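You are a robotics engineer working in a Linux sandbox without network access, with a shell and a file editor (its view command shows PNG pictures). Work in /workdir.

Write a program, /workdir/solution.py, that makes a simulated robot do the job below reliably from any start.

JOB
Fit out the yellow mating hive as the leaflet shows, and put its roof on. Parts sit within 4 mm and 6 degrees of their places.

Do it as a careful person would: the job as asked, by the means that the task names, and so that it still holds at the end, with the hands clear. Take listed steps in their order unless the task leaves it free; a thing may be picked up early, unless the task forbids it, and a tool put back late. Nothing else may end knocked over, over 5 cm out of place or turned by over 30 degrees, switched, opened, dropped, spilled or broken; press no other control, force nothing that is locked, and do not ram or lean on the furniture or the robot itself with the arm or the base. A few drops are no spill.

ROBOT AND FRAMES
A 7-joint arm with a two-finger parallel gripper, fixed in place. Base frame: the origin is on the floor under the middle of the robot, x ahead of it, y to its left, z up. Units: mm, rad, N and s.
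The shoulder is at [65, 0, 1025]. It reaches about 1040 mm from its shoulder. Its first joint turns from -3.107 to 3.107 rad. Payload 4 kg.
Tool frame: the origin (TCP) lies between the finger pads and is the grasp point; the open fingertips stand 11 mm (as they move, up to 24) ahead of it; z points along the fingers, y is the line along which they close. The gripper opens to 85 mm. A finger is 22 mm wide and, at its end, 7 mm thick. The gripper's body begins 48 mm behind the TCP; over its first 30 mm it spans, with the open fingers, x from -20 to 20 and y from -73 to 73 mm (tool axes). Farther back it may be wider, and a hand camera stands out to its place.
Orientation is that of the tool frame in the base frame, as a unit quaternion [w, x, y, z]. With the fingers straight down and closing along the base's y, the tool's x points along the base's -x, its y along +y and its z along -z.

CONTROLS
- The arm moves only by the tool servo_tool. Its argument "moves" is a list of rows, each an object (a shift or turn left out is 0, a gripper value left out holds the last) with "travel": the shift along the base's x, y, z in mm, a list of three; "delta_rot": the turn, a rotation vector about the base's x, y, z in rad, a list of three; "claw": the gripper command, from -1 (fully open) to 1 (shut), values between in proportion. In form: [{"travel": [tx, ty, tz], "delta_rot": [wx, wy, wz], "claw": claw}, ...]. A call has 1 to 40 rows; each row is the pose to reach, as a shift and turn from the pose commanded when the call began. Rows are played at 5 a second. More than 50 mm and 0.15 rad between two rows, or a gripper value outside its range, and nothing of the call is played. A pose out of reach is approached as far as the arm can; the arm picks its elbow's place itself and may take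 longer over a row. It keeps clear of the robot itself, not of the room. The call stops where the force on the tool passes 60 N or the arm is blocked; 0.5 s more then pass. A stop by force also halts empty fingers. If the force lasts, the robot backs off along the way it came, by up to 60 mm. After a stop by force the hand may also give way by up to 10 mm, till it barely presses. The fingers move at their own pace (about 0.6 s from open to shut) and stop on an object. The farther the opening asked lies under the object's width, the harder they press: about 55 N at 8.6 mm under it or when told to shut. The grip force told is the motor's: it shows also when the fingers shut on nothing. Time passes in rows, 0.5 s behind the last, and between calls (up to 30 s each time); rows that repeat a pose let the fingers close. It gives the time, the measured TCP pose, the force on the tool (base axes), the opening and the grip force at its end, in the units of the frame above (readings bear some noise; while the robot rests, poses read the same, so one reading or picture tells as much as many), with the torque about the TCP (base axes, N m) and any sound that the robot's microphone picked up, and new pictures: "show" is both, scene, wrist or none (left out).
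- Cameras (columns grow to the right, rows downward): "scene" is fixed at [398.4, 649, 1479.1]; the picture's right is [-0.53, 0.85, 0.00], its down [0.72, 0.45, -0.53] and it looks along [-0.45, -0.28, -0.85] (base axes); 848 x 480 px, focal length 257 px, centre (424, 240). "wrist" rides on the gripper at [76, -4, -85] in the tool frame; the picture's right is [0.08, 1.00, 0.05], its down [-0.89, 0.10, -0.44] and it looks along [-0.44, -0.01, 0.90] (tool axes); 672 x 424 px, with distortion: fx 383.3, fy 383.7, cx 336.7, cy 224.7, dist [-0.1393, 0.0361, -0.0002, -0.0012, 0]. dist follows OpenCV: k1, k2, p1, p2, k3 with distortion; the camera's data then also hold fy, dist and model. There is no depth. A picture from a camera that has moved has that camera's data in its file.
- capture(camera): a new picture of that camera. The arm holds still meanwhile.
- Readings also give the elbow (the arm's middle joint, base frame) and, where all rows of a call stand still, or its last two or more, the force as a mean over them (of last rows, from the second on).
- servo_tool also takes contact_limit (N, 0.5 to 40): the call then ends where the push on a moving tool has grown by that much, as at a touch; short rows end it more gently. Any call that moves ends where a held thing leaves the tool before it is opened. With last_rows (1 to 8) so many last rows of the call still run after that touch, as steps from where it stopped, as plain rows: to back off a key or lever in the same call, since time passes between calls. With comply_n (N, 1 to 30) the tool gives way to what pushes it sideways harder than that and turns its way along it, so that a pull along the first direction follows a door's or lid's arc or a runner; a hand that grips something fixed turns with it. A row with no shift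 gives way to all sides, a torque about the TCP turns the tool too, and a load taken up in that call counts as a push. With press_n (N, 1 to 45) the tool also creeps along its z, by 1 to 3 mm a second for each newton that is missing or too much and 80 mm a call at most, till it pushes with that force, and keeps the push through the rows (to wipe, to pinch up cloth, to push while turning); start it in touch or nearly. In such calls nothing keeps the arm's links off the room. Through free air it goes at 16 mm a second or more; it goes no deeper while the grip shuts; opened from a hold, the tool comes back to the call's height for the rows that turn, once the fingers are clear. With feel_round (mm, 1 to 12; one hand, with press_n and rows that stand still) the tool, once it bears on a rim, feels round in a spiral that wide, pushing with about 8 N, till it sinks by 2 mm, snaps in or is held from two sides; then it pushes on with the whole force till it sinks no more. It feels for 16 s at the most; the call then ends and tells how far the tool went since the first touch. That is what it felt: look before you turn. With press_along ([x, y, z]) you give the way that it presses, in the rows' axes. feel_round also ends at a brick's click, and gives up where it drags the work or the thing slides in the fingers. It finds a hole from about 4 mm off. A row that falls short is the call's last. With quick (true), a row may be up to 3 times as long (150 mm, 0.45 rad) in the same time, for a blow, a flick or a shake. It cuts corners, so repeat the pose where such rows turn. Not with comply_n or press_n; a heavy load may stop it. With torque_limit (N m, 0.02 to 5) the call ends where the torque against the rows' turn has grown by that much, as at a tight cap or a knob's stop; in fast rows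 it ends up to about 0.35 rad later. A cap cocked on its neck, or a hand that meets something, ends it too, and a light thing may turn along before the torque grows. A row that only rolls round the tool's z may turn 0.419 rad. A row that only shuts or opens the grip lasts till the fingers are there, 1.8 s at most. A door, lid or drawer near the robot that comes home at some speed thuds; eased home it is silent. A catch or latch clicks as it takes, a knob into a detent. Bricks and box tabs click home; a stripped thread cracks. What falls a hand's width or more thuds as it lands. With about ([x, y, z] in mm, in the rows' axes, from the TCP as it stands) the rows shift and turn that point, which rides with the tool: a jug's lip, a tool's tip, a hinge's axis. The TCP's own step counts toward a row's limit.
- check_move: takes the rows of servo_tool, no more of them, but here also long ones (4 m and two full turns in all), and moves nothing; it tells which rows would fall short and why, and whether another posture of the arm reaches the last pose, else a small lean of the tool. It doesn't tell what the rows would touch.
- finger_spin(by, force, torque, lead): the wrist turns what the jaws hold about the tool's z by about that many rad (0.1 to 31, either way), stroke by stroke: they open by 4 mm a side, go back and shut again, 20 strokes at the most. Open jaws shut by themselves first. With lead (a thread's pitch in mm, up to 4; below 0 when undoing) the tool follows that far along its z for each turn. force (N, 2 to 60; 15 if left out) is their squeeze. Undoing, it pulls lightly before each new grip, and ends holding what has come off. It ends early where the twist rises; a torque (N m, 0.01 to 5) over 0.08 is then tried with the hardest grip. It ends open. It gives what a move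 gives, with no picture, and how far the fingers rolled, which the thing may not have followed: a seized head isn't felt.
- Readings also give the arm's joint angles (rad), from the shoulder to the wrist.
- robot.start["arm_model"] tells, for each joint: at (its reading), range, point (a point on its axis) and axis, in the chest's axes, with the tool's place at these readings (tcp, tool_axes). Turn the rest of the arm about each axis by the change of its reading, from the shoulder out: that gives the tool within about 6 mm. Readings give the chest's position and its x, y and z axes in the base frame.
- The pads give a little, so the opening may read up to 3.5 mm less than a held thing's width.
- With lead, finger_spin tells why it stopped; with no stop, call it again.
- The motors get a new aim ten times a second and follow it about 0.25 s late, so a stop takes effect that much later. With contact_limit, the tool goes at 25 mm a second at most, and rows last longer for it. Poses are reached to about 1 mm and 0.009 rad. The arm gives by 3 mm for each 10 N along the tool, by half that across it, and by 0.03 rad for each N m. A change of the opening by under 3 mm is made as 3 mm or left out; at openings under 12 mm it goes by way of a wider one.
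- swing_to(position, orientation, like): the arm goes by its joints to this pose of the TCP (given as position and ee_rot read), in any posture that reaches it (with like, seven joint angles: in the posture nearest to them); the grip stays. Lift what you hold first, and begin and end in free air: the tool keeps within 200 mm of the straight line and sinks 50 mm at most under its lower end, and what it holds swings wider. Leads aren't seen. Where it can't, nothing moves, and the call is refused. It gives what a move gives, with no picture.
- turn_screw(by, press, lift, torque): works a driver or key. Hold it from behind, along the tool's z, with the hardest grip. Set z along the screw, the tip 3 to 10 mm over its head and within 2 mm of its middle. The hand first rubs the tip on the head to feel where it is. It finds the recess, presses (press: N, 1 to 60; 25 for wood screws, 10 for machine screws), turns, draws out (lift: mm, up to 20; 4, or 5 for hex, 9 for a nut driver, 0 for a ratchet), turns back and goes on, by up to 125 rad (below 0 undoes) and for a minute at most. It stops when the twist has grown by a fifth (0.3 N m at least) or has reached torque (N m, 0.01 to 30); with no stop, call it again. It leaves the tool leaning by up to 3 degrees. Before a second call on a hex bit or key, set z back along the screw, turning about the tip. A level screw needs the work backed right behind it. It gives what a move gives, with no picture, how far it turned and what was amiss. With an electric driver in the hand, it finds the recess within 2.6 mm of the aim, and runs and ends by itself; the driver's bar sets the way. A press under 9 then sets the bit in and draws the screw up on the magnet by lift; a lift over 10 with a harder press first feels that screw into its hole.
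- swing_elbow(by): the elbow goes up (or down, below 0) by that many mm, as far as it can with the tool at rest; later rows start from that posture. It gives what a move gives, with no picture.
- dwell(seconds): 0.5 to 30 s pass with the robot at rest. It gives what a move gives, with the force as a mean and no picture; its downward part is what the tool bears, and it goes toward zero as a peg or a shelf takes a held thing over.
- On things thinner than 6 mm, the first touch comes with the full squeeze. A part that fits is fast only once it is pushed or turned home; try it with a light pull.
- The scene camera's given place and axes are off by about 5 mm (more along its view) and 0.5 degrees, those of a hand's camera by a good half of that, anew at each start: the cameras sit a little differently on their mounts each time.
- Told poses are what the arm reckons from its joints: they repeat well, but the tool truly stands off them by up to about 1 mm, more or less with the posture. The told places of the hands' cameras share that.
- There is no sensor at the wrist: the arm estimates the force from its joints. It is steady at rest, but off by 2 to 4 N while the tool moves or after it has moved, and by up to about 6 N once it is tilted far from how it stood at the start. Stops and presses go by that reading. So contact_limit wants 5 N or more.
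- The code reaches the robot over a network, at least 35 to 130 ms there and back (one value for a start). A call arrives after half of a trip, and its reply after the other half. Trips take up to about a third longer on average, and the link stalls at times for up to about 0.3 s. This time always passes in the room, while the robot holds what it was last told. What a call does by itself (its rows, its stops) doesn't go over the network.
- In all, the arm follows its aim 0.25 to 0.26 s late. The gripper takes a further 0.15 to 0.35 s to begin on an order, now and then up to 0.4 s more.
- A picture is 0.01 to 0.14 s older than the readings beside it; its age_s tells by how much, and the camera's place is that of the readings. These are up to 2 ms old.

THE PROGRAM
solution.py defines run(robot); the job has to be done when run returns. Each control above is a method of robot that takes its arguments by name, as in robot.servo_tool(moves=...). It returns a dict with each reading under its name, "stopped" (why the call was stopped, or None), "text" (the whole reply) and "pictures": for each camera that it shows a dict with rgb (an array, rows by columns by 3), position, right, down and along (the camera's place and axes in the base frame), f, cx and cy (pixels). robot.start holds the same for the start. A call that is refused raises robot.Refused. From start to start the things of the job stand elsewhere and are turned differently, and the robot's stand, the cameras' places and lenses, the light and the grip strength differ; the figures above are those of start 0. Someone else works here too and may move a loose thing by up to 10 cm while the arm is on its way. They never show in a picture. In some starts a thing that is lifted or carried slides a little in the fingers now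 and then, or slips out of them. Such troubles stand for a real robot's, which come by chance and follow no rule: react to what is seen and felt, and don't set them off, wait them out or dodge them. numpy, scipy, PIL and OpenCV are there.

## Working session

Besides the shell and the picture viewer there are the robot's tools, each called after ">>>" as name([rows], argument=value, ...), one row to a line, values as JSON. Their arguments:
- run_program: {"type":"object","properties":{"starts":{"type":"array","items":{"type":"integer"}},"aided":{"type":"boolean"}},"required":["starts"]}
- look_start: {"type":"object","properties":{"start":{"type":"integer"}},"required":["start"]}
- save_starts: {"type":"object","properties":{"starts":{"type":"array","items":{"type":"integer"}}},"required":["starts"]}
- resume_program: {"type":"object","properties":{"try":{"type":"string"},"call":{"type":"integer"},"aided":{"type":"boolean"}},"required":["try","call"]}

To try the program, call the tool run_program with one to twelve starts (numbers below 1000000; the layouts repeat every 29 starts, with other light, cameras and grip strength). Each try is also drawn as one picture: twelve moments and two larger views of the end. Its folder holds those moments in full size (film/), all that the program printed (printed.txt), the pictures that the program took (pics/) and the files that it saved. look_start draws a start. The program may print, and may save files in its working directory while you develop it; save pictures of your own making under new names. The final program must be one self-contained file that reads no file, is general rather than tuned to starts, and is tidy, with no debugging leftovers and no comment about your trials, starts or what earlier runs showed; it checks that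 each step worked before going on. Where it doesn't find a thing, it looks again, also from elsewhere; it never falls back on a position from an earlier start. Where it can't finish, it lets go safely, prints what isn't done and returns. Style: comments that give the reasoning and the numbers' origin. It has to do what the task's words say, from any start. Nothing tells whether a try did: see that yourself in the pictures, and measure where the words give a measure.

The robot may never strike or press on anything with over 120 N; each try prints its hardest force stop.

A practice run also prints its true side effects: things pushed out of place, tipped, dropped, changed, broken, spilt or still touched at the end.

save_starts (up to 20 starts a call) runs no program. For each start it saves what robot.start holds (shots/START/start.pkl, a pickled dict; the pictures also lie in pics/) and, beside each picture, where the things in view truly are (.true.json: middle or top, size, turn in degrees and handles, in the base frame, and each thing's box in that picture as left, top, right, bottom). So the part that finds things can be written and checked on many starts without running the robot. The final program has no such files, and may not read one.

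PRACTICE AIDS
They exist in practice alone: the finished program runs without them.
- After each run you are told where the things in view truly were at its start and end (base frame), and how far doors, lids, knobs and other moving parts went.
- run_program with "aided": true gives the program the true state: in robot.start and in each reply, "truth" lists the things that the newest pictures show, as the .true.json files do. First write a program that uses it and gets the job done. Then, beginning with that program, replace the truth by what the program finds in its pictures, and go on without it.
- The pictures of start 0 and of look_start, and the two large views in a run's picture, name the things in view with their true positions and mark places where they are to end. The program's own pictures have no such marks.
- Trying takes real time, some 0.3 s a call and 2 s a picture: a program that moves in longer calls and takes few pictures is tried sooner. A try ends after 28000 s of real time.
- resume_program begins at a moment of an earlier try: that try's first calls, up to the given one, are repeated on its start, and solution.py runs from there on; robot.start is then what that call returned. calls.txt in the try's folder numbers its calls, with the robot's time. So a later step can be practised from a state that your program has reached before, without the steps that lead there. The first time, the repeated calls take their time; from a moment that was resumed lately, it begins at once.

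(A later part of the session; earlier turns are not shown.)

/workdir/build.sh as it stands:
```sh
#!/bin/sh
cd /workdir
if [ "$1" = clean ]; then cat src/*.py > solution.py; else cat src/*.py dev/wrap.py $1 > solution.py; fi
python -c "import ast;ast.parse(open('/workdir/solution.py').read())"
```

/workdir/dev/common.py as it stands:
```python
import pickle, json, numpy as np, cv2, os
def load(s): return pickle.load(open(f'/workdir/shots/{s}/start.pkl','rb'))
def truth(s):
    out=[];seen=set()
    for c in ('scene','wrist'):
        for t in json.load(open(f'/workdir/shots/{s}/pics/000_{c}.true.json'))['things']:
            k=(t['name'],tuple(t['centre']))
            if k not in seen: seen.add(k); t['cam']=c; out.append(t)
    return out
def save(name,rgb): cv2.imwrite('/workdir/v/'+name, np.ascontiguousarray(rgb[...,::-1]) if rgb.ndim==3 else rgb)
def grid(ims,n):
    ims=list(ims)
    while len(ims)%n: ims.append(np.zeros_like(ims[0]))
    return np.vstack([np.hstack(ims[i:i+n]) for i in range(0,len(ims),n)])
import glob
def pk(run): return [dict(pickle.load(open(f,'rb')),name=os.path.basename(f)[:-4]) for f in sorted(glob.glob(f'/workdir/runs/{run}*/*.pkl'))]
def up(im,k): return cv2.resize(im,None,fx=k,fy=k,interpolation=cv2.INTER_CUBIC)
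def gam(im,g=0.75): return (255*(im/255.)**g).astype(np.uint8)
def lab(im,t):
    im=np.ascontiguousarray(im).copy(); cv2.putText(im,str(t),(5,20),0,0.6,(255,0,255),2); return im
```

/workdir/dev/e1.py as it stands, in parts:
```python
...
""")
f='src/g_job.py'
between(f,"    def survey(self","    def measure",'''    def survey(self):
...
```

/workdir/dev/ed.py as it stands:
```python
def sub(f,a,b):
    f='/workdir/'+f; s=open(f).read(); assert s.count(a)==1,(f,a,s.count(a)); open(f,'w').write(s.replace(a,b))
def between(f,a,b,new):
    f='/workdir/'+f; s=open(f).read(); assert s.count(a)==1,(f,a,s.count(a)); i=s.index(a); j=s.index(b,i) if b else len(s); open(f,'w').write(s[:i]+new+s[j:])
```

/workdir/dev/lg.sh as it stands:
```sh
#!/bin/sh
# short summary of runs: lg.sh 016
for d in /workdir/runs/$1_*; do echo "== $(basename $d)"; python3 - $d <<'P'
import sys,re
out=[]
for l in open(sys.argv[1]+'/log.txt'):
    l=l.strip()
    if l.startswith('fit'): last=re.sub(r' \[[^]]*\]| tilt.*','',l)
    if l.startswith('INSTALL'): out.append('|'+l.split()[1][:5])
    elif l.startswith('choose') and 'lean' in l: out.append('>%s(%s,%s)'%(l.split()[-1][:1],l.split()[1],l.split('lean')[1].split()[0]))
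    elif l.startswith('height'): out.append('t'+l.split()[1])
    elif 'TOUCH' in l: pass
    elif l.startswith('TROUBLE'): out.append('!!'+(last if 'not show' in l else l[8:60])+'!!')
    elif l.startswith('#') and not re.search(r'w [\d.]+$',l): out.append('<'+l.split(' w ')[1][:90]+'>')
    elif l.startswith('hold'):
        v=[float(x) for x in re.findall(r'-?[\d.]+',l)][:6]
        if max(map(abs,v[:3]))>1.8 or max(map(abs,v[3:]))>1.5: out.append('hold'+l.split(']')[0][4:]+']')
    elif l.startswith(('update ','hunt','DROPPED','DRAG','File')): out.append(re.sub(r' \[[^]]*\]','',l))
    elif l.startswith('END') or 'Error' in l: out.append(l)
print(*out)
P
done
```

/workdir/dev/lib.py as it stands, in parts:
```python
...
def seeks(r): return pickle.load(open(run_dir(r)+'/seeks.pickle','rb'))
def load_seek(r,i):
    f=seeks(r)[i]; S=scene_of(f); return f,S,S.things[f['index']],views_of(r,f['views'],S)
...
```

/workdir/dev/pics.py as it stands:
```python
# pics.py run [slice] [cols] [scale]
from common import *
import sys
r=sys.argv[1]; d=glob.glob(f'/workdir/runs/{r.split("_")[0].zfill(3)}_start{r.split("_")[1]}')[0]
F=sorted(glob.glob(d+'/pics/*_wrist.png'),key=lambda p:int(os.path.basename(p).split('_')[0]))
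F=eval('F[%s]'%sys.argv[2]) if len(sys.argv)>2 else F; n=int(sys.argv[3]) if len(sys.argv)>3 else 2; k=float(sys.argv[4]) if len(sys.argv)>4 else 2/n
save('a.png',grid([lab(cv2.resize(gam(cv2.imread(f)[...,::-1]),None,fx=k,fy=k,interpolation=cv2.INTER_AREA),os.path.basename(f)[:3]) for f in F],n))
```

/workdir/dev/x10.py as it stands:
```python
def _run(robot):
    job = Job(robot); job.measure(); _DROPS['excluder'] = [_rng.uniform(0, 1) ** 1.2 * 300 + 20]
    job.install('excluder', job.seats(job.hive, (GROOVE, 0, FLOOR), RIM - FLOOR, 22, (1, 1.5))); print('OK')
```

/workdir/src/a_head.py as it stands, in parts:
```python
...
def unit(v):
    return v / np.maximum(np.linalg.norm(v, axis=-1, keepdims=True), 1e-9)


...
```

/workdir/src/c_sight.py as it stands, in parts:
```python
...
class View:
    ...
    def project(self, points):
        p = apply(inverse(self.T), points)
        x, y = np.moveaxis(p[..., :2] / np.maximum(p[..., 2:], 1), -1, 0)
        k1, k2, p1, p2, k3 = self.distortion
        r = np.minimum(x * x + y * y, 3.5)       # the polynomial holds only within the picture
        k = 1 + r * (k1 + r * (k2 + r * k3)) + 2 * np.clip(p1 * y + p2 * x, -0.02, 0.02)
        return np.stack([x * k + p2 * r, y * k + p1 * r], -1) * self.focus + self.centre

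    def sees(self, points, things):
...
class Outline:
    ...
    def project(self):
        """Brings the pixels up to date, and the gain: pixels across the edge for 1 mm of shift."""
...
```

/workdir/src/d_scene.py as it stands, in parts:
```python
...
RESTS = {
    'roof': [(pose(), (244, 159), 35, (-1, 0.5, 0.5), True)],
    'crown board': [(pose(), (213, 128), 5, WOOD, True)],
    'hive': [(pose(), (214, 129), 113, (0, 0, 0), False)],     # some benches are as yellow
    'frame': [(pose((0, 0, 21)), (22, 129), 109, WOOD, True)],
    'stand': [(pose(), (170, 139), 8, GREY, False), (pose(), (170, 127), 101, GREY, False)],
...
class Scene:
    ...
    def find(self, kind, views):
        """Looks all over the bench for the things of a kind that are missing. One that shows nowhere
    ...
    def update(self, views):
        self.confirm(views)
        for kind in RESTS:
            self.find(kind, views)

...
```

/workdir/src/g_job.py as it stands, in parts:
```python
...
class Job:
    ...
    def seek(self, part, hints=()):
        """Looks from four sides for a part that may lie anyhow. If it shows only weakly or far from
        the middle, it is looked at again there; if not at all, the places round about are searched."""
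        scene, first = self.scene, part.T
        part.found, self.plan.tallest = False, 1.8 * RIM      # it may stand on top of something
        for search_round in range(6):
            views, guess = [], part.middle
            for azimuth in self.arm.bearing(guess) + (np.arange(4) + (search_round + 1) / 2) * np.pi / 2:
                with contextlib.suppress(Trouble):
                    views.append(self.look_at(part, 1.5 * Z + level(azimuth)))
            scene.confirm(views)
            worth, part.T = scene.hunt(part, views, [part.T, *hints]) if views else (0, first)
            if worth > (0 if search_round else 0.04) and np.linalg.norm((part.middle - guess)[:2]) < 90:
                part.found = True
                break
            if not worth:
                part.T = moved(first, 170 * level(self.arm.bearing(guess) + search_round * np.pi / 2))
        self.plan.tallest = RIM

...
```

>>> run_program(starts=[4], aided=true)

```text
start 4: the program ran to its end; ended at 775 s after 238 calls; force stops 0; side effects: none; picture: runs/033_start4/film.png
truly, at the start (base frame, mm): hive body middle [592.0, 181.0, 793.0], turned -11.0 degrees; wax frame middle [426.0, 473.0, 801.0], turned 91.0 degrees; wax frame middle [427.0, 421.0, 801.0], turned 91.0 degrees; wax frame middle [428.0, 370.0, 801.0], turned 91.0 degrees; queen excluder middle [497.0, 615.0, 790.0], turned -63.0 degrees; entrance slide middle [614.0, 461.0, 742.0], turned -12.0 degrees; fondant feeder middle [540.0, -251.0, 782.0], turned 9.0 degrees; crown board middle [525.0, -79.0, 748.0], turned -80.0 degrees; hive roof middle [750.0, -119.0, 764.0], turned -57.0 degrees
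truly, at the end (base frame, mm): hive body middle [592.0, 181.0, 794.0], turned -11.0 degrees; wax frame middle [410.0, 473.0, 801.0], turned 93.0 degrees; wax frame middle [413.0, 422.0, 801.0], turned 94.0 degrees; wax frame middle [416.0, 371.0, 801.0], turned 94.0 degrees; queen excluder middle [621.0, 191.0, 794.0], turned -11.0 degrees; entrance slide middle [675.0, 733.0, 742.0], turned -114.0 degrees; fondant feeder middle [540.0, -251.0, 782.0], turned 9.0 degrees; crown board middle [525.0, -79.0, 748.0], turned -80.0 degrees; hive roof middle [750.0, -119.0, 764.0], turned -57.0 degrees; mating hive leaflet middle [843.0, 315.0, 871.0], turned -72.0 degrees; frame stand middle [413.0, 422.0, 788.0], turned -86.0 degrees; slotted block middle [460.0, 599.0, 752.0], turned -62.0 degrees
Looking again, as the part has slipped out of the fingers.
OK
```

```bash
cd /workdir && dev/lg.sh 033
```

```text
== 033_start4
update excluder True 0.59 moved 4; slide True 0.75 moved 4; |exclu >h(102+111,14) DROPPED excluder after 207 !!the part has slipped out of the fingers!! hunt0 excluder 4 w 0.254 off 44 tilt 90 ERR 0.3,0.2,1.4/-1.4 tilt 90 slide update crown board True 0.82 moved 5; slide True 0.53 moved 28; DRAG excluder cpu 54 hunt1 excluder 4 w 0.149 off 22 tilt 91 ERR 0.1,-0.4,1.4/-58.7 tilt 90 slide DRAG excluder cpu 78 hunt2 excluder 4 w 0.129 off 1 tilt 91 ERR 0.3,-0.0,0.7/-34.0 tilt 90 slide DRAG excluder cpu 105 hunt3 excluder 4 w 0.123 off 3 tilt 91 ERR -0.0,0.3,1.8/-26.3 tilt 90 slide DRAG excluder cpu 129 hunt4 excluder 4 w 0.157 off 3 tilt 91 ERR -0.2,0.0,2.1/-7.4 tilt 90 slide DRAG excluder cpu 150 hunt5 excluder 4 w 0.213 off 5 tilt 91 ERR 0.6,0.2,1.2/34.0 tilt 90 slide DRAG excluder cpu 170 hunt6 excluder 4 w 0.234 off 3 tilt 91 ERR 0.4,-0.3,0.9/6.2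 tilt 90 frame slide >h(15+103,21) hold [-3.8 -0.7 -8.9 | -0.2 -0.0 0.1] t1.9 END real 599 cpu 189 calls 238
```

```bash
cd /workdir/dev && export OMP_NUM_THREADS=1 && cat > g5.py <<'E'
from lib import *
import sys
ims=[]
for r in sys.argv[1:]:
  for i in range(len(seeks(r))):
    f,S,t,V=load_seek(r,i); m=np.array(f['truth'][0]['centre']) if len(f['truth'])==1 else t.middle
    v=max(V,key=lambda v:unit(v.T[:3,3]-m)[2]+v.sees(m[None],v.hand+[u for u in S.things if u is not t])[0]); c=v.project(m).astype(int); im=cv2.copyMakeBorder(gam(v.rgb),*[170]*4,0); c=np.clip(c,0,[671,423]); ims.append(lab(cv2.resize(im[c[1]:c[1]+340,c[0]:c[0]+340],(240,240),interpolation=cv2.INTER_AREA),r+' %d'%i))
save('a.png',grid(ims,min(len(ims),7)))
E
python g5.py 33_4; grep -A12 "^DRAG" ../runs/033_start4/log.txt | grep -E "drag|TOUCH" | cut -c1-220
```

```text
   #73 t202 play [ 574.  378.  780.] e [  1.7   0.5  11.7] [ 3.9 -1.  -2.2] F [0.0, -0.1, 1.5] w 44.0 stopped in row 25: TOUCH
   #96 t287 play [ 536.  410.  765.] e [-0.4 -0.1  8.1] [ 4.3 -3.8  3.7] F [-1.7, -0.9, 2.3] w 44.4 stopped in row 24: TOUCH
   #120 t376 play [ 528.  498.  764.] e [-0.   0.6  8.7] [ 2.  0.  2.] F [0.2, -0.6, 0.5] w 44.4 stopped in row 27: TOUCH
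   #143 t458 play [ 542.  516.  766.] e [ 0.7  0.2  7.5] [ 4.7 -0.1 -1.7] F [0.2, -1.0, 0.9] w 44.0 stopped in row 28: TOUCH
   #168 t548 play [ 632.  651.  766.] e [-0.4  0.5  8.4] [-1.6 -2.2  0.5] F [-0.9, 2.7, 3.4] w 43.6 stopped in row 29: TOUCH
   #192 t630 play [ 455.  741.  766.] e [-0.1  0.8  8.2] [-0.4  0.3 -2.3] F [-0.8, -1.0, 1.9] w 43.6 stopped in row 27: TOUCH
```

View /workdir/v/a.png

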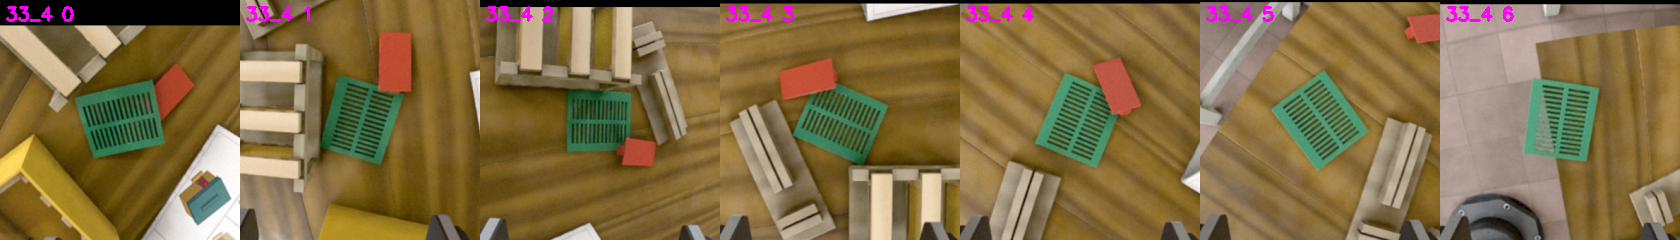

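```bash
cd /workdir/dev && export OMP_NUM_THREADS=1 && tail -42 ../runs/033_start4/log.txt | grep -v swin | cut -c1-200; python pics.py 33_4 -8:-2 3 0.7
```

```text
  hunt6 excluder 4 w 0.234 [ 244.4  693.7    1.8] off 3 tilt 91 ERR 0.4,-0.3,0.9/6.2 tilt 90 frame slide
  fit8 excluder r.inspect [209, 211] 0.80(106) 0.74(119) [-0.3 0.0 0.4 | -0.1 -0.2 0.1] ERR -0.0,-0.3,1.2/5.0 tilt 90
  choose 15+103 [  0.    4.7  93.3] lean 21 w 3 True hive
TAKE excluder cpu 186
   #212 t698 grip [ 288.  653.  927.] e [-0.3 -0.3  0.3] [-4.  -0.7  2.2] F [-0.5, -1.3, 0.3] w 26.8
   #216 t720 play [ 152.  682.  739.] e [-0.5  0.2 -0.3] [-2.3  1.1 -0.6] F [1.4, 2.5, 1.8] w 26.8
  fit9 excluder r.take [209, 211, 217] 0.81(106) 0.72(119) 0.67(133) [-0.0 -0.0 0.1 | -0.0 -0.3 -0.1] ERR -0.2,-0.3,1.2/20.9 tilt 90
   #218 t722 play [ 166.  685.  740.] e [-0.2 -0.3 -0.3] [-5.1 -4.3 -1.5] F [-0.4, 2.7, 2.7] w 26.8
   #219 t724 play [ 196.  694.  741.] e [-0.6 -0.1  0.2] [ 0.1  2.5 -1.5] F [1.1, 2.9, 2.5] w 26.8
   #220 t726 grip [ 196.  694.  741.] e [-0.1  0.1 -0.1] [-1.1  3.3 -0.6] F [2.0, 0.5, 2.5] w 2.8
   #221 t728 play [ 197.  694.  766.] e [ 0.6 -0.3  0.5] [ 0.9  3.6 -2.6] F [0.1, 3.6, 2.8] w 2.8
PUT cpu 186
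   #222 t736 play [ 196.  694.  956.] e [-0.6 -0.4 -0.3] [-0.2  4.4  0.5] F [1.1, 1.9, 1.5] w 2.8
  fit10 excluder c._ [226] 0.64(140) [0.5 0.3 -9.7 | 0.0 0.2 -0.0] ERR -0.8,-0.0,0.9/0.3 tilt 1
  hold [-3.8 -0.7 -8.9 | -0.2 -0.0 0.1] total [-3.8 -0.7 -8.9 | -0.2 -0.0 0.1]
  fit11 hive r.look [226] 0.74(687) [-0.3 -0.2 -0.1 | -0.2 -0.1 0.1] ERR -0.5,0.6,0.4/0.3 tilt 0
   #227 t749 play [ 620.  186.  959.] e [ 0.  -0.4 -0. ] [ 1.3 -2.   1.1] F [-0.2, -0.4, 1.5] w 2.8
  fit12 excluder c._ [228] 0.63(142) [-0.0 -0.0 -0.0 | 0.0 -0.1 -0.1] ERR -0.3,0.1,0.2/0.2 tilt 1
  hold [0.0 0.1 -0.0 | 0.0 -0.0 -0.1] total [-3.7 -0.7 -8.9 | -0.2 -0.0 -0.1]
  fit13 hive r.look [228] 0.74(711) [0.3 0.1 -0.2 | 0.0 -0.0 0.0] ERR -0.2,0.7,0.1/0.3 tilt 0
   #229 t752 play [ 620.  186.  955.] e [-0.  -0.4  0.4] [ 1.3 -0.7 -1.5] F [-0.7, -0.7, 1.8] w 2.8
   #230 t758 play [ 620.  187.  897.] e [ 0.3  0.2  0. ] [ 1.6 -0.5 -3. ] F [0.1, 0.1, 0.6] w 2.8
   #231 t764 play [ 620.  187.  853.] e [  0.1   0.1  13.9] [ 1.6 -0.5 -3. ] F [0.4, -1.2, 2.0] w 2.8 stopped in row 25: TOUCH
  height 1.9 [ 0.  0.]
WITHDRAW cpu 188
   #232 t766 grip [ 620.  187.  853.] e [ 0.1  0.1  0. ] [ 1.6 -0.5 -3. ] F [0.3, -1.3, 1.4] w 14.0
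   #233 t768 play [ 617.  170.  895.] e [-0.  -0.4  0.1] [ 1.6 -0.5 -3. ] F [-0.8, -1.2, 0.1] w 14.0
   #234 t770 grip [ 617.  170.  895.] e [-0.1 -0.1 -0.2] [ 1.6 -0.5 -3. ] F [-0.9, -1.1, 0.2] w 85.2
  fit14 hive r.inspect [236, 238] 0.71(762) 0.71(814) [0.2 -0.2 0.2 | 0.1 -0.0 -0.1] ERR -0.0,0.5,-0.6/0.3 tilt 0
  fit15 excluder r.inspect [236, 238] 0.71(99) 0.69(94) [-1.1 -0.4 0.4 | 0.1 0.4 -0.1] ERR 0.5,-0.1,0.0/0.2 tilt 0
  seen excluder [27.6 0.4 9.6 | -0.6 0.3 180.0] /k [ 29.2   0.5  10.2]
END real 599 cpu 189 calls 238
```

View /workdir/v/a.png

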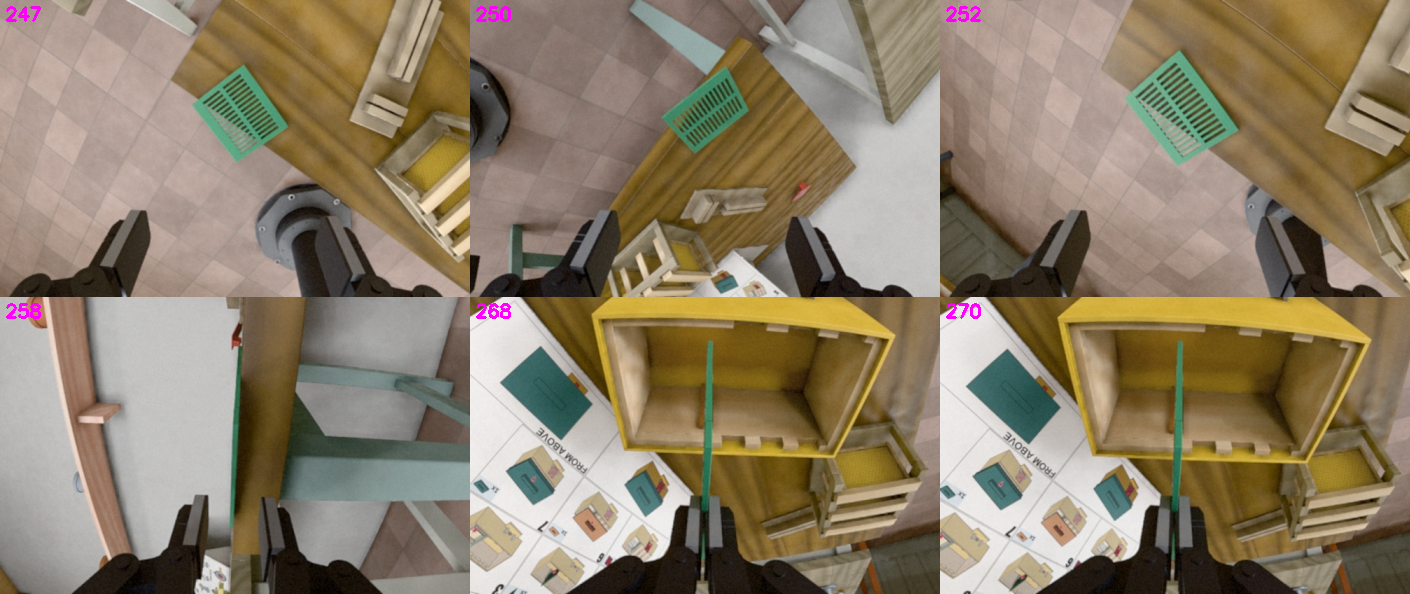

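```bash
cd /workdir/dev && python - <<'E'
from ed import *
sub('src/g_job.py',"""                part.found = True
                break
""","""                part.found = True
                for kind in set(RESTS) - {part.kind}:      # it may have pushed something aside
                    scene.find(kind, views)
                break
""")
sub('src/g_job.py',"for kind in set(RESTS) - {part.kind}:  ","for kind in RESTS:  ")
E
cd .. && ./build.sh dev/x10.py
```

```text
(no output)
```

>>> run_program(starts=[0,1,2,3,5,6,7,8,9,10], aided=true)

```text
start 0: the program ran to its end; ended at 1905 s after 697 calls; force stops 0; side effects: none; picture: runs/034_start0/film.png
truly, at the start (base frame, mm): hive body middle [354.0, 497.0, 800.0], turned -60.0 degrees; wax frame middle [109.0, 611.0, 808.0], turned 155.0 degrees; wax frame middle [158.0, 589.0, 808.0], turned 155.0 degrees; wax frame middle [206.0, 567.0, 808.0], turned 155.0 degrees; queen excluder middle [137.0, 821.0, 796.0], turned -35.0 degrees; entrance slide middle [-52.0, 607.0, 747.0], turned 53.0 degrees; fondant feeder middle [688.0, 114.0, 788.0], turned -15.0 degrees; crown board middle [518.0, 184.0, 753.0], turned 140.0 degrees; hive roof middle [609.0, 362.0, 769.0], turned -38.0 degrees; frame stand middle [158.0, 589.0, 794.0], turned -25.0 degrees
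truly, at the end (base frame, mm): hive body middle [354.0, 497.0, 800.0], turned -60.0 degrees; wax frame middle [109.0, 611.0, 808.0], turned 155.0 degrees; wax frame middle [158.0, 589.0, 808.0], turned 155.0 degrees; wax frame middle [206.0, 567.0, 808.0], turned 155.0 degrees; queen excluder middle [-175.0, 667.0, 745.0], turned -150.0 degrees; entrance slide middle [-52.0, 607.0, 747.0], turned 53.0 degrees; fondant feeder middle [688.0, 114.0, 788.0], turned -15.0 degrees; crown board middle [518.0, 184.0, 753.0], turned 140.0 degrees; hive roof middle [609.0, 362.0, 769.0], turned -38.0 degrees; frame stand middle [158.0, 589.0, 794.0], turned -25.0 degrees
Looking again, as the part has slipped out of the fingers.
Looking again, as the arm has no free way there.
Looking again, as the arm has no free way there.
Looking again, as the arm has no free way there.
Looking again, as the arm has no free way there.
Looking again, as the arm has no free way there.
Looking again, as the arm has no free way there.
Looking again, as the arm has no free way there.
Looking again, as the arm has no free way there.
Looking again, as the arm has no free way there.
Looking again, as the arm has no free way there.
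Looking again, as the arm has no free way there.
Looking again, as the arm has no free way there.
CRASH

start 1: the program ran to its end; ended at 634 s after 211 calls; force stops 0; side effects: none; picture: runs/034_start1/film.png
truly, at the start (base frame, mm): hive body middle [510.0, 257.0, 796.0], turned 123.0 degrees; wax frame middle [291.0, 443.0, 804.0], turned 119.0 degrees; wax frame middle [318.0, 395.0, 804.0], turned 119.0 degrees; wax frame middle [345.0, 347.0, 804.0], turned 119.0 degrees; queen excluder middle [365.0, 574.0, 792.0], turned -88.0 degrees; entrance slide middle [183.0, 483.0, 741.0], turned -157.0 degrees; fondant feeder middle [835.0, -249.0, 784.0], turned 155.0 degrees; crown board middle [589.0, -74.0, 747.0], turned -59.0 degrees; hive roof middle [780.0, 34.0, 764.0], turned 20.0 degrees; frame stand middle [318.0, 395.0, 790.0], turned -61.0 degrees; mating hive leaflet middle [753.0, 445.0, 879.0], turned -62.0 degrees
truly, at the end (base frame, mm): hive body middle [510.0, 258.0, 796.0], turned 123.0 degrees; wax frame middle [291.0, 443.0, 804.0], turned 119.0 degrees; wax frame middle [318.0, 395.0, 804.0], turned 119.0 degrees; wax frame middle [345.0, 347.0, 804.0], turned 119.0 degrees; queen excluder middle [481.0, 273.0, 796.0], turned -57.0 degrees; entrance slide middle [183.0, 483.0, 741.0], turned -157.0 degrees; fondant feeder middle [835.0, -249.0, 784.0], turned 155.0 degrees; crown board middle [589.0, -74.0, 747.0], turned -59.0 degrees; hive roof middle [780.0, 34.0, 764.0], turned 20.0 degrees; frame stand middle [318.0, 395.0, 790.0], turned -61.0 degrees; mating hive leaflet middle [753.0, 445.0, 879.0], turned -62.0 degrees; slotted block middle [318.0, 577.0, 752.0], turned -85.0 degrees
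Looking again, as the part has slipped out of the fingers.
OK

start 2: the program ran to its end; ended at 1282 s after 465 calls; force stops 0; side effects: nuc slide on the floor; picture: runs/034_start2/film.png
truly, at the start (base frame, mm): hive body middle [300.0, 349.0, 798.0], turned 40.0 degrees; wax frame middle [135.0, 539.0, 805.0], turned 126.0 degrees; wax frame middle [166.0, 495.0, 805.0], turned 126.0 degrees; wax frame middle [198.0, 452.0, 805.0], turned 126.0 degrees; queen excluder middle [116.0, 743.0, 794.0], turned -57.0 degrees; entrance slide middle [-37.0, 580.0, 744.0], turned -131.0 degrees; fondant feeder middle [640.0, -11.0, 786.0], turned -145.0 degrees; crown board middle [495.0, 151.0, 750.0], turned -72.0 degrees; hive roof middle [680.0, 297.0, 767.0], turned 139.0 degrees; frame stand middle [166.0, 495.0, 792.0], turned -54.0 degrees
truly, at the end (base frame, mm): hive body middle [301.0, 349.0, 798.0], turned 41.0 degrees; wax frame middle [136.0, 507.0, 805.0], turned 138.0 degrees; wax frame middle [176.0, 471.0, 805.0], turned 138.0 degrees; wax frame middle [215.0, 435.0, 805.0], turned 138.0 degrees; queen excluder middle [13.0, 484.0, 742.0], turned 52.0 degrees; fondant feeder middle [640.0, -11.0, 786.0], turned -145.0 degrees; crown board middle [495.0, 151.0, 750.0], turned -72.0 degrees; hive roof middle [680.0, 297.0, 767.0], turned 139.0 degrees; frame stand middle [176.0, 470.0, 792.0], turned -42.0 degrees; slotted block middle [81.0, 722.0, 755.0], turned -58.0 degrees; mating hive leaflet middle [452.0, 625.0, 872.0], turned -33.0 degrees
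Looking again, as the part has slipped out of the fingers.
Looking again, as the arm has no free way there.
Looking again, as the arm has no free way there.
Looking again, as the arm has no free way there.
Looking again, as the arm has no free way there.
Looking again, as the arm has no free way there.
Looking again, as the arm has no free way there.
Looking again, as the arm has no free way there.
Looking again, as the arm has no free way there.
Looking again, as the arm has no free way there.
CRASH

start 3: the program ran to its end; ended at 792 s after 369 calls; force stops 0; side effects: none; picture: runs/034_start3/film.png
truly, at the start (base frame, mm): hive body middle [400.0, 400.0, 788.0], turned 38.0 degrees; wax frame middle [142.0, 567.0, 796.0], turned 128.0 degrees; wax frame middle [176.0, 524.0, 796.0], turned 128.0 degrees; wax frame middle [209.0, 482.0, 796.0], turned 128.0 degrees; queen excluder middle [90.0, 645.0, 785.0], turned -53.0 degrees; fondant feeder middle [771.0, -6.0, 777.0], turned 42.0 degrees; crown board middle [502.0, 94.0, 741.0], turned 125.0 degrees; hive roof middle [741.0, 298.0, 758.0], turned 38.0 degrees; frame stand middle [176.0, 524.0, 782.0], turned -52.0 degrees; slotted block middle [57.0, 621.0, 745.0], turned -53.0 degrees; mating hive leaflet middle [535.0, 689.0, 864.0], turned -36.0 degrees
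truly, at the end (base frame, mm): hive body middle [400.0, 400.0, 788.0], turned 39.0 degrees; wax frame middle [142.0, 566.0, 796.0], turned 128.0 degrees; wax frame middle [175.0, 524.0, 796.0], turned 128.0 degrees; wax frame middle [205.0, 486.0, 797.0], turned 128.0 degrees; queen excluder middle [233.0, 440.0, 748.0], turned 132.0 degrees; fondant feeder middle [771.0, -6.0, 777.0], turned 42.0 degrees; crown board middle [502.0, 94.0, 741.0], turned 125.0 degrees; hive roof middle [741.0, 298.0, 758.0], turned 38.0 degrees; frame stand middle [175.0, 524.0, 782.0], turned -52.0 degrees; slotted block middle [56.0, 621.0, 745.0], turned -53.0 degrees; mating hive leaflet middle [535.0, 689.0, 864.0], turned -36.0 degrees
Looking again, as the part has slipped out of the fingers.
Looking again, as the excluder can be neither gripped nor dragged to the edge of the bench.
Looking again, as the excluder can be neither gripped nor dragged to the edge of the bench.
Looking again, as the excluder can be neither gripped nor dragged to the edge of the bench.
Looking again, as the excluder can be neither gripped nor dragged to the edge of the bench.
Looking again, as the excluder can be neither gripped nor dragged to the edge of the bench.
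Looking again, as the excluder can be neither gripped nor dragged to the edge of the bench.
Looking again, as the excluder can be neither gripped nor dragged to the edge of the bench.
Looking again, as the excluder can be neither gripped nor dragged to the edge of the bench.
Looking again, as the excluder can be neither gripped nor dragged to the edge of the bench.
Looking again, as the excluder can be neither gripped nor dragged to the edge of the bench.
Looking again, as the excluder can be neither gripped nor dragged to the edge of the bench.
Looking again, as the excluder can be neither gripped nor dragged to the edge of the bench.
Looking again, as the excluder can be neither gripped nor dragged to the edge of the bench.
Looking again, as the excluder can be neither gripped nor dragged to the edge of the bench.
Looking again, as the excluder can be neither gripped nor dragged to the edge of the bench.
Looking again, as the excluder can be neither gripped nor dragged to the edge of the bench.
Looking again, as the excluder can be neither gripped nor dragged to the edge of the bench.
Looking again, as the excluder can be neither gripped nor dragged to the edge of the bench.
Looking again, as the excluder can be neither gripped nor dragged to the edge of the bench.
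CRASH

start 5: the program ran to its end; ended at 252 s after 98 calls; force stops 0; side effects: none; picture: runs/034_start5/film.png
truly, at the start (base frame, mm): hive body middle [438.0, 539.0, 795.0], turned 24.0 degrees; wax frame middle [100.0, 585.0, 803.0], turned 139.0 degrees; wax frame middle [141.0, 549.0, 803.0], turned 139.0 degrees; wax frame middle [182.0, 513.0, 803.0], turned 139.0 degrees; queen excluder middle [58.0, 722.0, 791.0], turned -48.0 degrees; entrance slide middle [276.0, 607.0, 741.0], turned -98.0 degrees; fondant feeder middle [724.0, 15.0, 783.0], turned 111.0 degrees; crown board middle [496.0, 202.0, 747.0], turned -41.0 degrees; hive roof middle [747.0, 246.0, 764.0], turned -41.0 degrees; frame stand middle [141.0, 549.0, 789.0], turned -41.0 degrees
truly, at the end (base frame, mm): hive body middle [438.0, 539.0, 795.0], turned 24.0 degrees; wax frame middle [100.0, 585.0, 803.0], turned 139.0 degrees; wax frame middle [141.0, 549.0, 803.0], turned 139.0 degrees; wax frame middle [182.0, 513.0, 803.0], turned 139.0 degrees; queen excluder middle [458.0, 564.0, 795.0], turned 24.0 degrees; entrance slide middle [276.0, 607.0, 741.0], turned -98.0 degrees; fondant feeder middle [724.0, 15.0, 783.0], turned 111.0 degrees; crown board middle [496.0, 202.0, 747.0], turned -41.0 degrees; hive roof middle [747.0, 246.0, 764.0], turned -41.0 degrees; mating hive leaflet middle [635.0, 707.0, 878.0], turned -42.0 degrees; frame stand middle [141.0, 549.0, 789.0], turned -41.0 degrees
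Looking again, as the part has slipped out of the fingers.
OK

start 6: the program ran to its end; ended at 421 s after 144 calls; force stops 0; side effects: none; picture: runs/034_start6/film.png
truly, at the start (base frame, mm): hive body middle [373.0, 601.0, 804.0], turned 118.0 degrees; wax frame middle [154.0, 552.0, 811.0], turned 115.0 degrees; wax frame middle [176.0, 504.0, 811.0], turned 115.0 degrees; wax frame middle [199.0, 456.0, 811.0], turned 115.0 degrees; queen excluder middle [98.0, 813.0, 800.0], turned -42.0 degrees; entrance slide middle [258.0, 754.0, 751.0], turned -122.0 degrees; fondant feeder middle [605.0, 73.0, 792.0], turned 180.0 degrees; crown board middle [445.0, 204.0, 757.0], turned -50.0 degrees; hive roof middle [569.0, 415.0, 773.0], turned -135.0 degrees; frame stand middle [176.0, 504.0, 798.0], turned -65.0 degrees
truly, at the end (base frame, mm): hive body middle [373.0, 601.0, 804.0], turned 118.0 degrees; wax frame middle [154.0, 552.0, 811.0], turned 115.0 degrees; wax frame middle [176.0, 504.0, 811.0], turned 115.0 degrees; wax frame middle [199.0, 456.0, 811.0], turned 115.0 degrees; queen excluder middle [348.0, 619.0, 804.0], turned -62.0 degrees; entrance slide middle [246.0, 839.0, 751.0], turned -149.0 degrees; fondant feeder middle [605.0, 73.0, 792.0], turned 180.0 degrees; crown board middle [445.0, 204.0, 757.0], turned -50.0 degrees; hive roof middle [569.0, 415.0, 773.0], turned -135.0 degrees; frame stand middle [176.0, 504.0, 798.0], turned -65.0 degrees; mating hive leaflet middle [637.0, 689.0, 885.0], turned -47.0 degrees; slotted block middle [71.0, 783.0, 761.0], turned -42.0 degrees
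Looking again, as the part has slipped out of the fingers.
OK

start 7: the program ran to its end; ended at 400 s after 156 calls; force stops 0; side effects: none; picture: runs/034_start7/film.png
truly, at the start (base frame, mm): hive body middle [519.0, 289.0, 795.0], turned 162.0 degrees; wax frame middle [295.0, 546.0, 802.0], turned 118.0 degrees; wax frame middle [319.0, 499.0, 802.0], turned 118.0 degrees; wax frame middle [344.0, 452.0, 802.0], turned 118.0 degrees; queen excluder middle [253.0, 630.0, 791.0], turned -54.0 degrees; entrance slide middle [171.0, 667.0, 742.0], turned 101.0 degrees; fondant feeder middle [641.0, -163.0, 783.0], turned -148.0 degrees; crown board middle [499.0, 33.0, 748.0], turned -67.0 degrees; hive roof middle [801.0, 65.0, 764.0], turned -1.0 degrees; frame stand middle [319.0, 499.0, 789.0], turned -62.0 degrees
truly, at the end (base frame, mm): hive body middle [519.0, 289.0, 795.0], turned 162.0 degrees; wax frame middle [295.0, 545.0, 802.0], turned 118.0 degrees; wax frame middle [319.0, 499.0, 802.0], turned 118.0 degrees; wax frame middle [344.0, 452.0, 802.0], turned 118.0 degrees; queen excluder middle [489.0, 285.0, 795.0], turned 162.0 degrees; entrance slide middle [171.0, 667.0, 742.0], turned 101.0 degrees; fondant feeder middle [641.0, -163.0, 783.0], turned -148.0 degrees; crown board middle [499.0, 33.0, 748.0], turned -67.0 degrees; hive roof middle [801.0, 65.0, 764.0], turned -1.0 degrees; frame stand middle [319.0, 499.0, 789.0], turned -62.0 degrees; mating hive leaflet middle [729.0, 501.0, 870.0], turned -58.0 degrees; slotted block middle [220.0, 606.0, 752.0], turned -54.0 degrees
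Looking again, as the part has slipped out of the fingers.
Looking again, as the part has slipped out of the fingers.
OK

start 8: the program ran to its end; ended at 289 s after 115 calls; force stops 0; side effects: none; picture: runs/034_start8/film.png
truly, at the start (base frame, mm): hive body middle [489.0, 439.0, 800.0], turned 151.0 degrees; wax frame middle [254.0, 615.0, 807.0], turned 123.0 degrees; wax frame middle [282.0, 571.0, 807.0], turned 123.0 degrees; wax frame middle [310.0, 528.0, 807.0], turned 123.0 degrees; queen excluder middle [290.0, 742.0, 797.0], turned -64.0 degrees; entrance slide middle [150.0, 774.0, 749.0], turned -142.0 degrees; fondant feeder middle [733.0, -30.0, 789.0], turned -109.0 degrees; crown board middle [526.0, 99.0, 754.0], turned -58.0 degrees; hive roof middle [672.0, 214.0, 770.0], turned -73.0 degrees
truly, at the end (base frame, mm): hive body middle [489.0, 439.0, 800.0], turned 151.0 degrees; wax frame middle [254.0, 615.0, 807.0], turned 123.0 degrees; wax frame middle [282.0, 571.0, 807.0], turned 123.0 degrees; wax frame middle [310.0, 528.0, 807.0], turned 123.0 degrees; queen excluder middle [459.0, 439.0, 800.0], turned -29.0 degrees; entrance slide middle [150.0, 774.0, 749.0], turned -142.0 degrees; fondant feeder middle [733.0, -30.0, 789.0], turned -109.0 degrees; crown board middle [526.0, 99.0, 754.0], turned -58.0 degrees; hive roof middle [672.0, 214.0, 770.0], turned -73.0 degrees; frame stand middle [282.0, 571.0, 794.0], turned -57.0 degrees; slotted block middle [255.0, 725.0, 759.0], turned -64.0 degrees; mating hive leaflet middle [806.0, 530.0, 869.0], turned -61.0 degrees
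Looking again, as the part has slipped out of the fingers.
OK

start 9: the program ran to its end; ended at 637 s after 204 calls; force stops 0; side effects: none; picture: runs/034_start9/film.png
truly, at the start (base frame, mm): hive body middle [532.0, 378.0, 803.0], turned -130.0 degrees; wax frame middle [288.0, 507.0, 811.0], turned 142.0 degrees; wax frame middle [328.0, 475.0, 811.0], turned 142.0 degrees; wax frame middle [369.0, 443.0, 811.0], turned 142.0 degrees; queen excluder middle [247.0, 669.0, 800.0], turned -48.0 degrees; entrance slide middle [327.0, 780.0, 752.0], turned 108.0 degrees; fondant feeder middle [722.0, -55.0, 792.0], turned -78.0 degrees; crown board middle [587.0, 142.0, 758.0], turned -67.0 degrees; hive roof middle [795.0, 155.0, 774.0], turned -53.0 degrees; frame stand middle [328.0, 475.0, 798.0], turned -38.0 degrees
truly, at the end (base frame, mm): hive body middle [532.0, 378.0, 803.0], turned -130.0 degrees; wax frame middle [288.0, 507.0, 811.0], turned 142.0 degrees; wax frame middle [328.0, 475.0, 811.0], turned 142.0 degrees; wax frame middle [368.0, 443.0, 811.0], turned 142.0 degrees; queen excluder middle [526.0, 349.0, 804.0], turned 50.0 degrees; entrance slide middle [327.0, 780.0, 752.0], turned 108.0 degrees; fondant feeder middle [722.0, -55.0, 792.0], turned -78.0 degrees; crown board middle [587.0, 142.0, 758.0], turned -67.0 degrees; hive roof middle [795.0, 155.0, 774.0], turned -53.0 degrees; frame stand middle [328.0, 475.0, 798.0], turned -38.0 degrees; mating hive leaflet middle [773.0, 554.0, 893.0], turned -52.0 degrees
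Looking again, as the part has slipped out of the fingers.
OK

start 10: the program ran to its end; ended at 2026 s after 808 calls; force stops 0; side effects: nuc excluder is still touched; picture: runs/034_start10/film.png
truly, at the start (base frame, mm): hive body middle [439.0, 344.0, 792.0], turned -58.0 degrees; wax frame middle [175.0, 434.0, 800.0], turned 119.0 degrees; wax frame middle [200.0, 388.0, 800.0], turned 119.0 degrees; wax frame middle [226.0, 341.0, 800.0], turned 119.0 degrees; queen excluder middle [162.0, 724.0, 788.0], turned -29.0 degrees; entrance slide middle [100.0, 575.0, 741.0], turned -11.0 degrees; fondant feeder middle [517.0, -176.0, 780.0], turned -106.0 degrees; crown board middle [475.0, 37.0, 745.0], turned -60.0 degrees; hive roof middle [711.0, 135.0, 761.0], turned 116.0 degrees; frame stand middle [200.0, 388.0, 786.0], turned -61.0 degrees; mating hive leaflet middle [650.0, 568.0, 879.0], turned -59.0 degrees
truly, at the end (base frame, mm): hive body middle [439.0, 344.0, 792.0], turned -58.0 degrees; wax frame middle [175.0, 434.0, 800.0], turned 119.0 degrees; wax frame middle [200.0, 388.0, 800.0], turned 119.0 degrees; wax frame middle [226.0, 341.0, 800.0], turned 119.0 degrees; queen excluder middle [-75.0, 718.0, 934.0], turned 54.0 degrees; entrance slide middle [100.0, 575.0, 741.0], turned -11.0 degrees; fondant feeder middle [517.0, -176.0, 780.0], turned -106.0 degrees; crown board middle [475.0, 37.0, 745.0], turned -60.0 degrees; hive roof middle [711.0, 135.0, 761.0], turned 116.0 degrees; slotted block middle [159.0, 688.0, 749.0], turned -31.0 degrees; frame stand middle [200.0, 388.0, 786.0], turned -61.0 degrees
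Looking again, as the part has slipped out of the fingers.
Looking again, as the arm has no free way there.
Looking again, as the arm has no free way there.
Looking again, as the arm has no free way there.
Looking again, as the arm has no free way there.
Looking again, as the arm has no free way there.
Looking again, as the arm has no free way there.
Looking again, as the arm has no free way there.
Looking again, as the arm has no free way there.
Looking again, as the arm has no free way there.
Looking again, as the arm has no free way there.
Looking again, as the arm has no free way there.
Looking again, as the arm has no free way there.
Looking again, as the arm has no free way there.
Looking again, as the arm has no free way there.
Looking again, as the arm has no free way there.
Looking again, as the arm has no free way there.
CRASH
```

```bash
cd /workdir; dev/lg.sh 034 | sed -E 's/ excluder 4 w / /g; s/ excluder cpu [0-9]+//g; s/ERR ([-0-9.,]+)\/[-0-9.]+ tilt/\1 T/g; s/!!the part has slipped out of the fingers!!//g'
```

```text
== 034_start0
<85.3 stopped in row 2: the arm was blocked (arm near the robot's body)> update frame True 0.79 moved 3; excluder True 0.55 moved 5; slide True 0.75 moved 3; |exclu >h(80+77,28) DROPPED excluder after 289  <0.0 heard: thud> hunt0 0.176 off 148 tilt 90 0.1,0.3,2.3 T 90 frame hunt1 0.280 off 0 tilt 90 -0.1,0.5,1.7 T 90 frame DRAG hunt2 0.259 off 3 tilt 90 -0.4,0.2,1.9 T 90 DRAG hunt3 0.245 off 4 tilt 90 -0.1,-0.5,2.1 T 90 DRAG hunt4 0.224 off 5 tilt 90 0.1,-0.1,1.6 T 90 DRAG hunt5 0.242 off 5 tilt 90 0.2,-0.4,2.0 T 90 DRAG <44.4 stopped in row 31: the arm was blocked (hand on something outside)> hunt6 0.257 off 1 tilt 91 -0.2,-0.2,1.7 T 90 DRAG hunt7 0.265 off 6 tilt 90 0.5,0.7,2.1 T 90 DRAG hunt8 0.229 off 4 tilt 90 0.1,0.5,1.3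 T 90 >h(34+89,7) !!the arm has no free way there!! t-0.8 update frame True 0.65 moved 9; frame True 0.74 moved 3; >h(26+90,0) !!the arm has no free way there!! t-0.9 >h(23+90,0) !!the arm has no free way there!! t-0.1 >h(32+81,14) !!the arm has no free way there!! >h(33+89,7) !!the arm has no free way there!! t-0.9 >h(25+90,0) !!the arm has no free way there!! t-1.3 >h(22+90,0) !!the arm has no free way there!! t-0.8 >h(34+81,14) !!the arm has no free way there!! >h(34+89,7) !!the arm has no free way there!! t-1.5 update frame True 0.75 moved 3; >h(25+90,0) !!the arm has no free way there!! t-1.0 >h(22+90,0) !!the arm has no free way there!! t-0.1 >h(29+81,14) !!the arm has no free way there!! !!the excluder could not be brought to its place!! File "solution.py", line 1953, in run File "solution.py", line 1959, in _run File "solution.py", line 1863, in <lambda> File "solution.py", line 1882, in _ File "solution.py", line 1803, in install END real 1585 cpu 284 calls 697
== 034_start1
update frame True 0.82 moved 3; frame True 0.83 moved 3; frame True 0.71 moved 3; excluder True 0.70 moved 4; |exclu >h(127+127,0) DROPPED excluder after 142  hunt0 0.185 off 26 tilt 85 -0.1,0.1,1.0 T 85 update crown board True 0.87 moved 3; frame True 0.76 moved 3; DRAG hunt1 0.225 off 9 tilt 90 -0.2,-0.5,1.4 T 90 DRAG hunt2 0.219 off 7 tilt 90 -0.9,-0.9,1.8 T 90 DRAG hunt3 0.207 off 5 tilt 90 -0.9,-0.0,1.3 T 90 frame DRAG hunt4 0.207 off 4 tilt 90 -0.7,-0.4,1.5 T 90 frame >h(7+24,0) t104.4 t104.0 t104.6 t9.4 END real 806 cpu 166 calls 210
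== 034_start10
|exclu >h(105+119,7) DROPPED excluder after 89  hunt0 0.248 off 21 tilt 89 -0.0,0.5,0.7 T 90 DRAG hunt1 0.217 off 4 tilt 90 -0.1,-0.2,2.0 T 90 slide DRAG <44.0 stopped in row 1: the arm was blocked (hand on something outside)> hunt2 0.233 off 0 tilt 90 -0.0,0.4,1.1 T 90 slide DRAG hunt3 0.196 off 3 tilt 90 0.2,0.3,2.0 T 90 >h(5+79,7) !!the arm has no free way there!! t-1.0 update stand True 0.81 moved 4; >h(8+79,7) !!the arm has no free way there!! t-0.5 >h(-3+57,14) !!the arm has no free way there!! t-0.1 >h(2+79,7) !!the arm has no free way there!! t-0.6 >h(-7+57,14) !!the arm has no free way there!! t-0.4 update excluder True 0.69 moved 4; block True 0.67 moved 3; >h(-7+57,14) !!the arm has no free way there!! t-0.6 update block True 0.82 moved 3; >h(2+79,7) !!the arm has no free way there!! t-0.3 update frame True 0.69 moved 3; >h(-33+16,21) !!the arm has no free way there!! t-0.6 >h(2+79,7) !!the arm has no free way there!! t-0.1 >h(-9+57,14) !!the arm has no free way there!! t-0.7 >h(-14+57,14) !!the arm has no free way there!! t-1.8 >h(-11+57,14) !!the arm has no free way there!! t-1.1 >h(0+79,7) !!the arm has no free way there!! t-0.5 >h(-10+57,14) !!the arm has no free way there!! t-0.6 >h(-14+57,14) !!the arm has no free way there!! t-0.5 >h(-14+57,14) !!the arm has no free way there!! !!the excluder could not be brought to its place!! File "solution.py", line 1953, in run File "solution.py", line 1959, in _run File "solution.py", line 1863, in <lambda> File "solution.py", line 1882, in _ File "solution.py", line 1803, in install END real 1554 cpu 171 calls 808
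== 034_start2
update excluder True 0.58 moved 4; |exclu >h(96+103,21) DROPPED excluder after 44  hunt0 0.179 off 90 tilt 94 -0.7,-0.8,0.0 T 94 hunt1 0.151 off 0 tilt 94 -0.7,-0.5,-0.1 T 94 update frame True 0.67 moved 3; DRAG <44.0 heard: thud, thud> hunt2 0.157 off 4 tilt 90 -0.5,0.4,-0.2 T 90 slide DRAG hunt3 0.168 off 13 tilt 90 -0.2,0.8,0.2 T 90 frame frame frame stand slide DRAG hunt4 0.174 off 16 tilt 90 -0.8,0.7,-0.2 T 90 frame slide DRAG hunt5 0.210 off 17 tilt 90 0.3,0.7,-0.1 T 90 slide DRAG hunt6 0.176 off 5 tilt 91 -0.7,0.3,-0.7 T 90 slide DRAG hunt7 0.170 off 11 tilt 91 -0.4,-0.1,-0.2 T 90 slide DRAG hunt8 0.146 off 12 tilt 91 -0.5,0.3,-0.2 T 90 slide DRAG hunt9 0.148 off 6 tilt 91 -0.8,0.4,-0.5 T 90 slide DRAG hunt10 0.149 off 5 tilt 91 -0.5,0.5,-0.6 T 90 slide DRAG hunt11 0.151 off 5 tilt 91 -0.9,0.4,-0.5 T 90 slide >h(-36+24,0) !!the arm has no free way there!! update slide True 0.36 moved 497; >h(-42+24,0) !!the arm has no free way there!! update slide False 0.08 moved 0; >h(-36+24,0) !!the arm has no free way there!! update slide False 0.10 moved 0; >h(-47+24,0) !!the arm has no free way there!! update slide False 0.12 moved 0; >h(-35+24,0) !!the arm has no free way there!! >h(-42+24,0) !!the arm has no free way there!! update frame True 0.58 moved 4; slide False 0.07 moved 0; >h(-35+24,0) !!the arm has no free way there!! update frame True 0.62 moved 5; slide False 0.09 moved 0; >h(-41+24,0) !!the arm has no free way there!! update slide False 0.08 moved 0; >h(-37+24,0) !!the arm has no free way there!! !!the excluder could not be brought to its place!! File "solution.py", line 1953, in run File "solution.py", line 1959, in _run File "solution.py", line 1863, in <lambda> File "solution.py", line 1882, in _ File "solution.py", line 1803, in install END real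 1300 cpu 363 calls 464
== 034_start3
|exclu >h(127+127,0) DROPPED excluder after 307  hunt0 0.073 off 141 tilt 91 0.4,0.1,0.9 T 90 hunt1 0.089 off 0 tilt 90 0.1,-0.1,0.2 T 90 DRAG !!the excluder can be neither gripped nor dragged to t!! update frame True 0.75 moved 3; DRAG !!the excluder can be neither gripped nor dragged to t!! update frame True 0.73 moved 3; DRAG !!the excluder can be neither gripped nor dragged to t!! DRAG !!the excluder can be neither gripped nor dragged to t!! DRAG !!the excluder can be neither gripped nor dragged to t!! DRAG !!the excluder can be neither gripped nor dragged to t!! update frame True 0.56 moved 3; DRAG !!the excluder can be neither gripped nor dragged to t!! update frame True 0.70 moved 3; DRAG !!the excluder can be neither gripped nor dragged to t!! DRAG !!the excluder can be neither gripped nor dragged to t!! update frame True 0.71 moved 3; DRAG !!the excluder can be neither gripped nor dragged to t!! update frame True 0.70 moved 3; DRAG !!the excluder can be neither gripped nor dragged to t!! DRAG !!the excluder can be neither gripped nor dragged to t!! DRAG !!the excluder can be neither gripped nor dragged to t!! update frame True 0.70 moved 3; DRAG !!the excluder can be neither gripped nor dragged to t!! DRAG !!the excluder can be neither gripped nor dragged to t!! DRAG !!the excluder can be neither gripped nor dragged to t!! DRAG !!the excluder can be neither gripped nor dragged to t!! update frame True 0.75 moved 3; DRAG !!the excluder can be neither gripped nor dragged to t!! DRAG !!the excluder can be neither gripped nor dragged to t!! !!the excluder could not be brought to its place!! File "solution.py", line 1953, in run File "solution.py", line 1959, in _run File "solution.py", line 1863, in <lambda> File "solution.py",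 line 1882, in _ File "solution.py", line 1803, in install END real 904 cpu 179 calls 369
== 034_start5
|exclu >h(111+103,14) DROPPED excluder after 42  hunt0 0.045 off 28 tilt 2 -0.5,-0.3,-0.1 T 2 >h(98+103,21) t0.7 END real 382 cpu 62 calls 98
== 034_start6
update frame True 0.70 moved 4; |exclu >h(85+85,35) DROPPED excluder after 160  hunt0 0.218 off 32 tilt 89 0.2,-0.1,1.2 T 89 slide DRAG hunt1 0.260 off 3 tilt 90 0.7,-0.5,1.0 T 90 slide DRAG hunt2 0.240 off 3 tilt 91 0.4,0.0,1.0 T 90 >h(-19+4,0) t3.5 END real 621 cpu 115 calls 144
== 034_start7
update frame True 0.76 moved 4; frame True 0.75 moved 4; frame True 0.70 moved 4; slide True 0.64 moved 4; |exclu >h(127+127,0) <0.0 stopped in row 3: the held thing left the tool>  hunt0 0.065 off 10 tilt 2 0.4,0.1,0.9 T 2 >h(122+127,0) DROPPED excluder after 159  hunt1 0.000 off 0 tilt 1 192.7,-69.3,9.3 T 86 hunt2 0.000 off 0 tilt 1 285.5,73.1,9.3 T 86 hunt3 0.104 off 55 tilt 86 0.5,-0.0,-0.3 T 86 update frame True 0.64 moved 3; >h(23+81,21) t-1.1 END real 633 cpu 117 calls 155
== 034_start8
update frame True 0.76 moved 3; frame True 0.75 moved 3; excluder True 0.65 moved 4; slide True 0.74 moved 4; |exclu >h(76+92,21) DROPPED excluder after 304  hunt0 0.000 off 0 tilt 0 16.6,-12.8,-72.2 T 42 hunt1 0.052 off 173 tilt 42 0.8,-0.3,-0.2 T 42 hunt2 0.106 off 0 tilt 43 0.9,-0.2,0.4 T 42 >h(96+119,7) t-0.1 END real 517 cpu 101 calls 114
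== 034_start9
|exclu >h(119+98,7) DROPPED excluder after 286  hunt0 0.159 off 135 tilt 90 0.1,0.1,2.5 T 90 hunt1 0.237 off 0 tilt 90 0.4,0.3,0.5 T 90 DRAG hunt2 0.256 off 3 tilt 90 -0.1,0.1,0.3 T 90 DRAG hunt3 0.153 off 5 tilt 90 -0.4,-0.4,1.7 T 90 DRAG hunt4 0.197 off 4 tilt 90 -0.4,0.3,0.8 T 90 DRAG hunt5 0.206 off 4 tilt 90 0.5,0.4,0.5 T 90 >h(-1+37,0) t0.5 END real 832 cpu 184 calls 204
```

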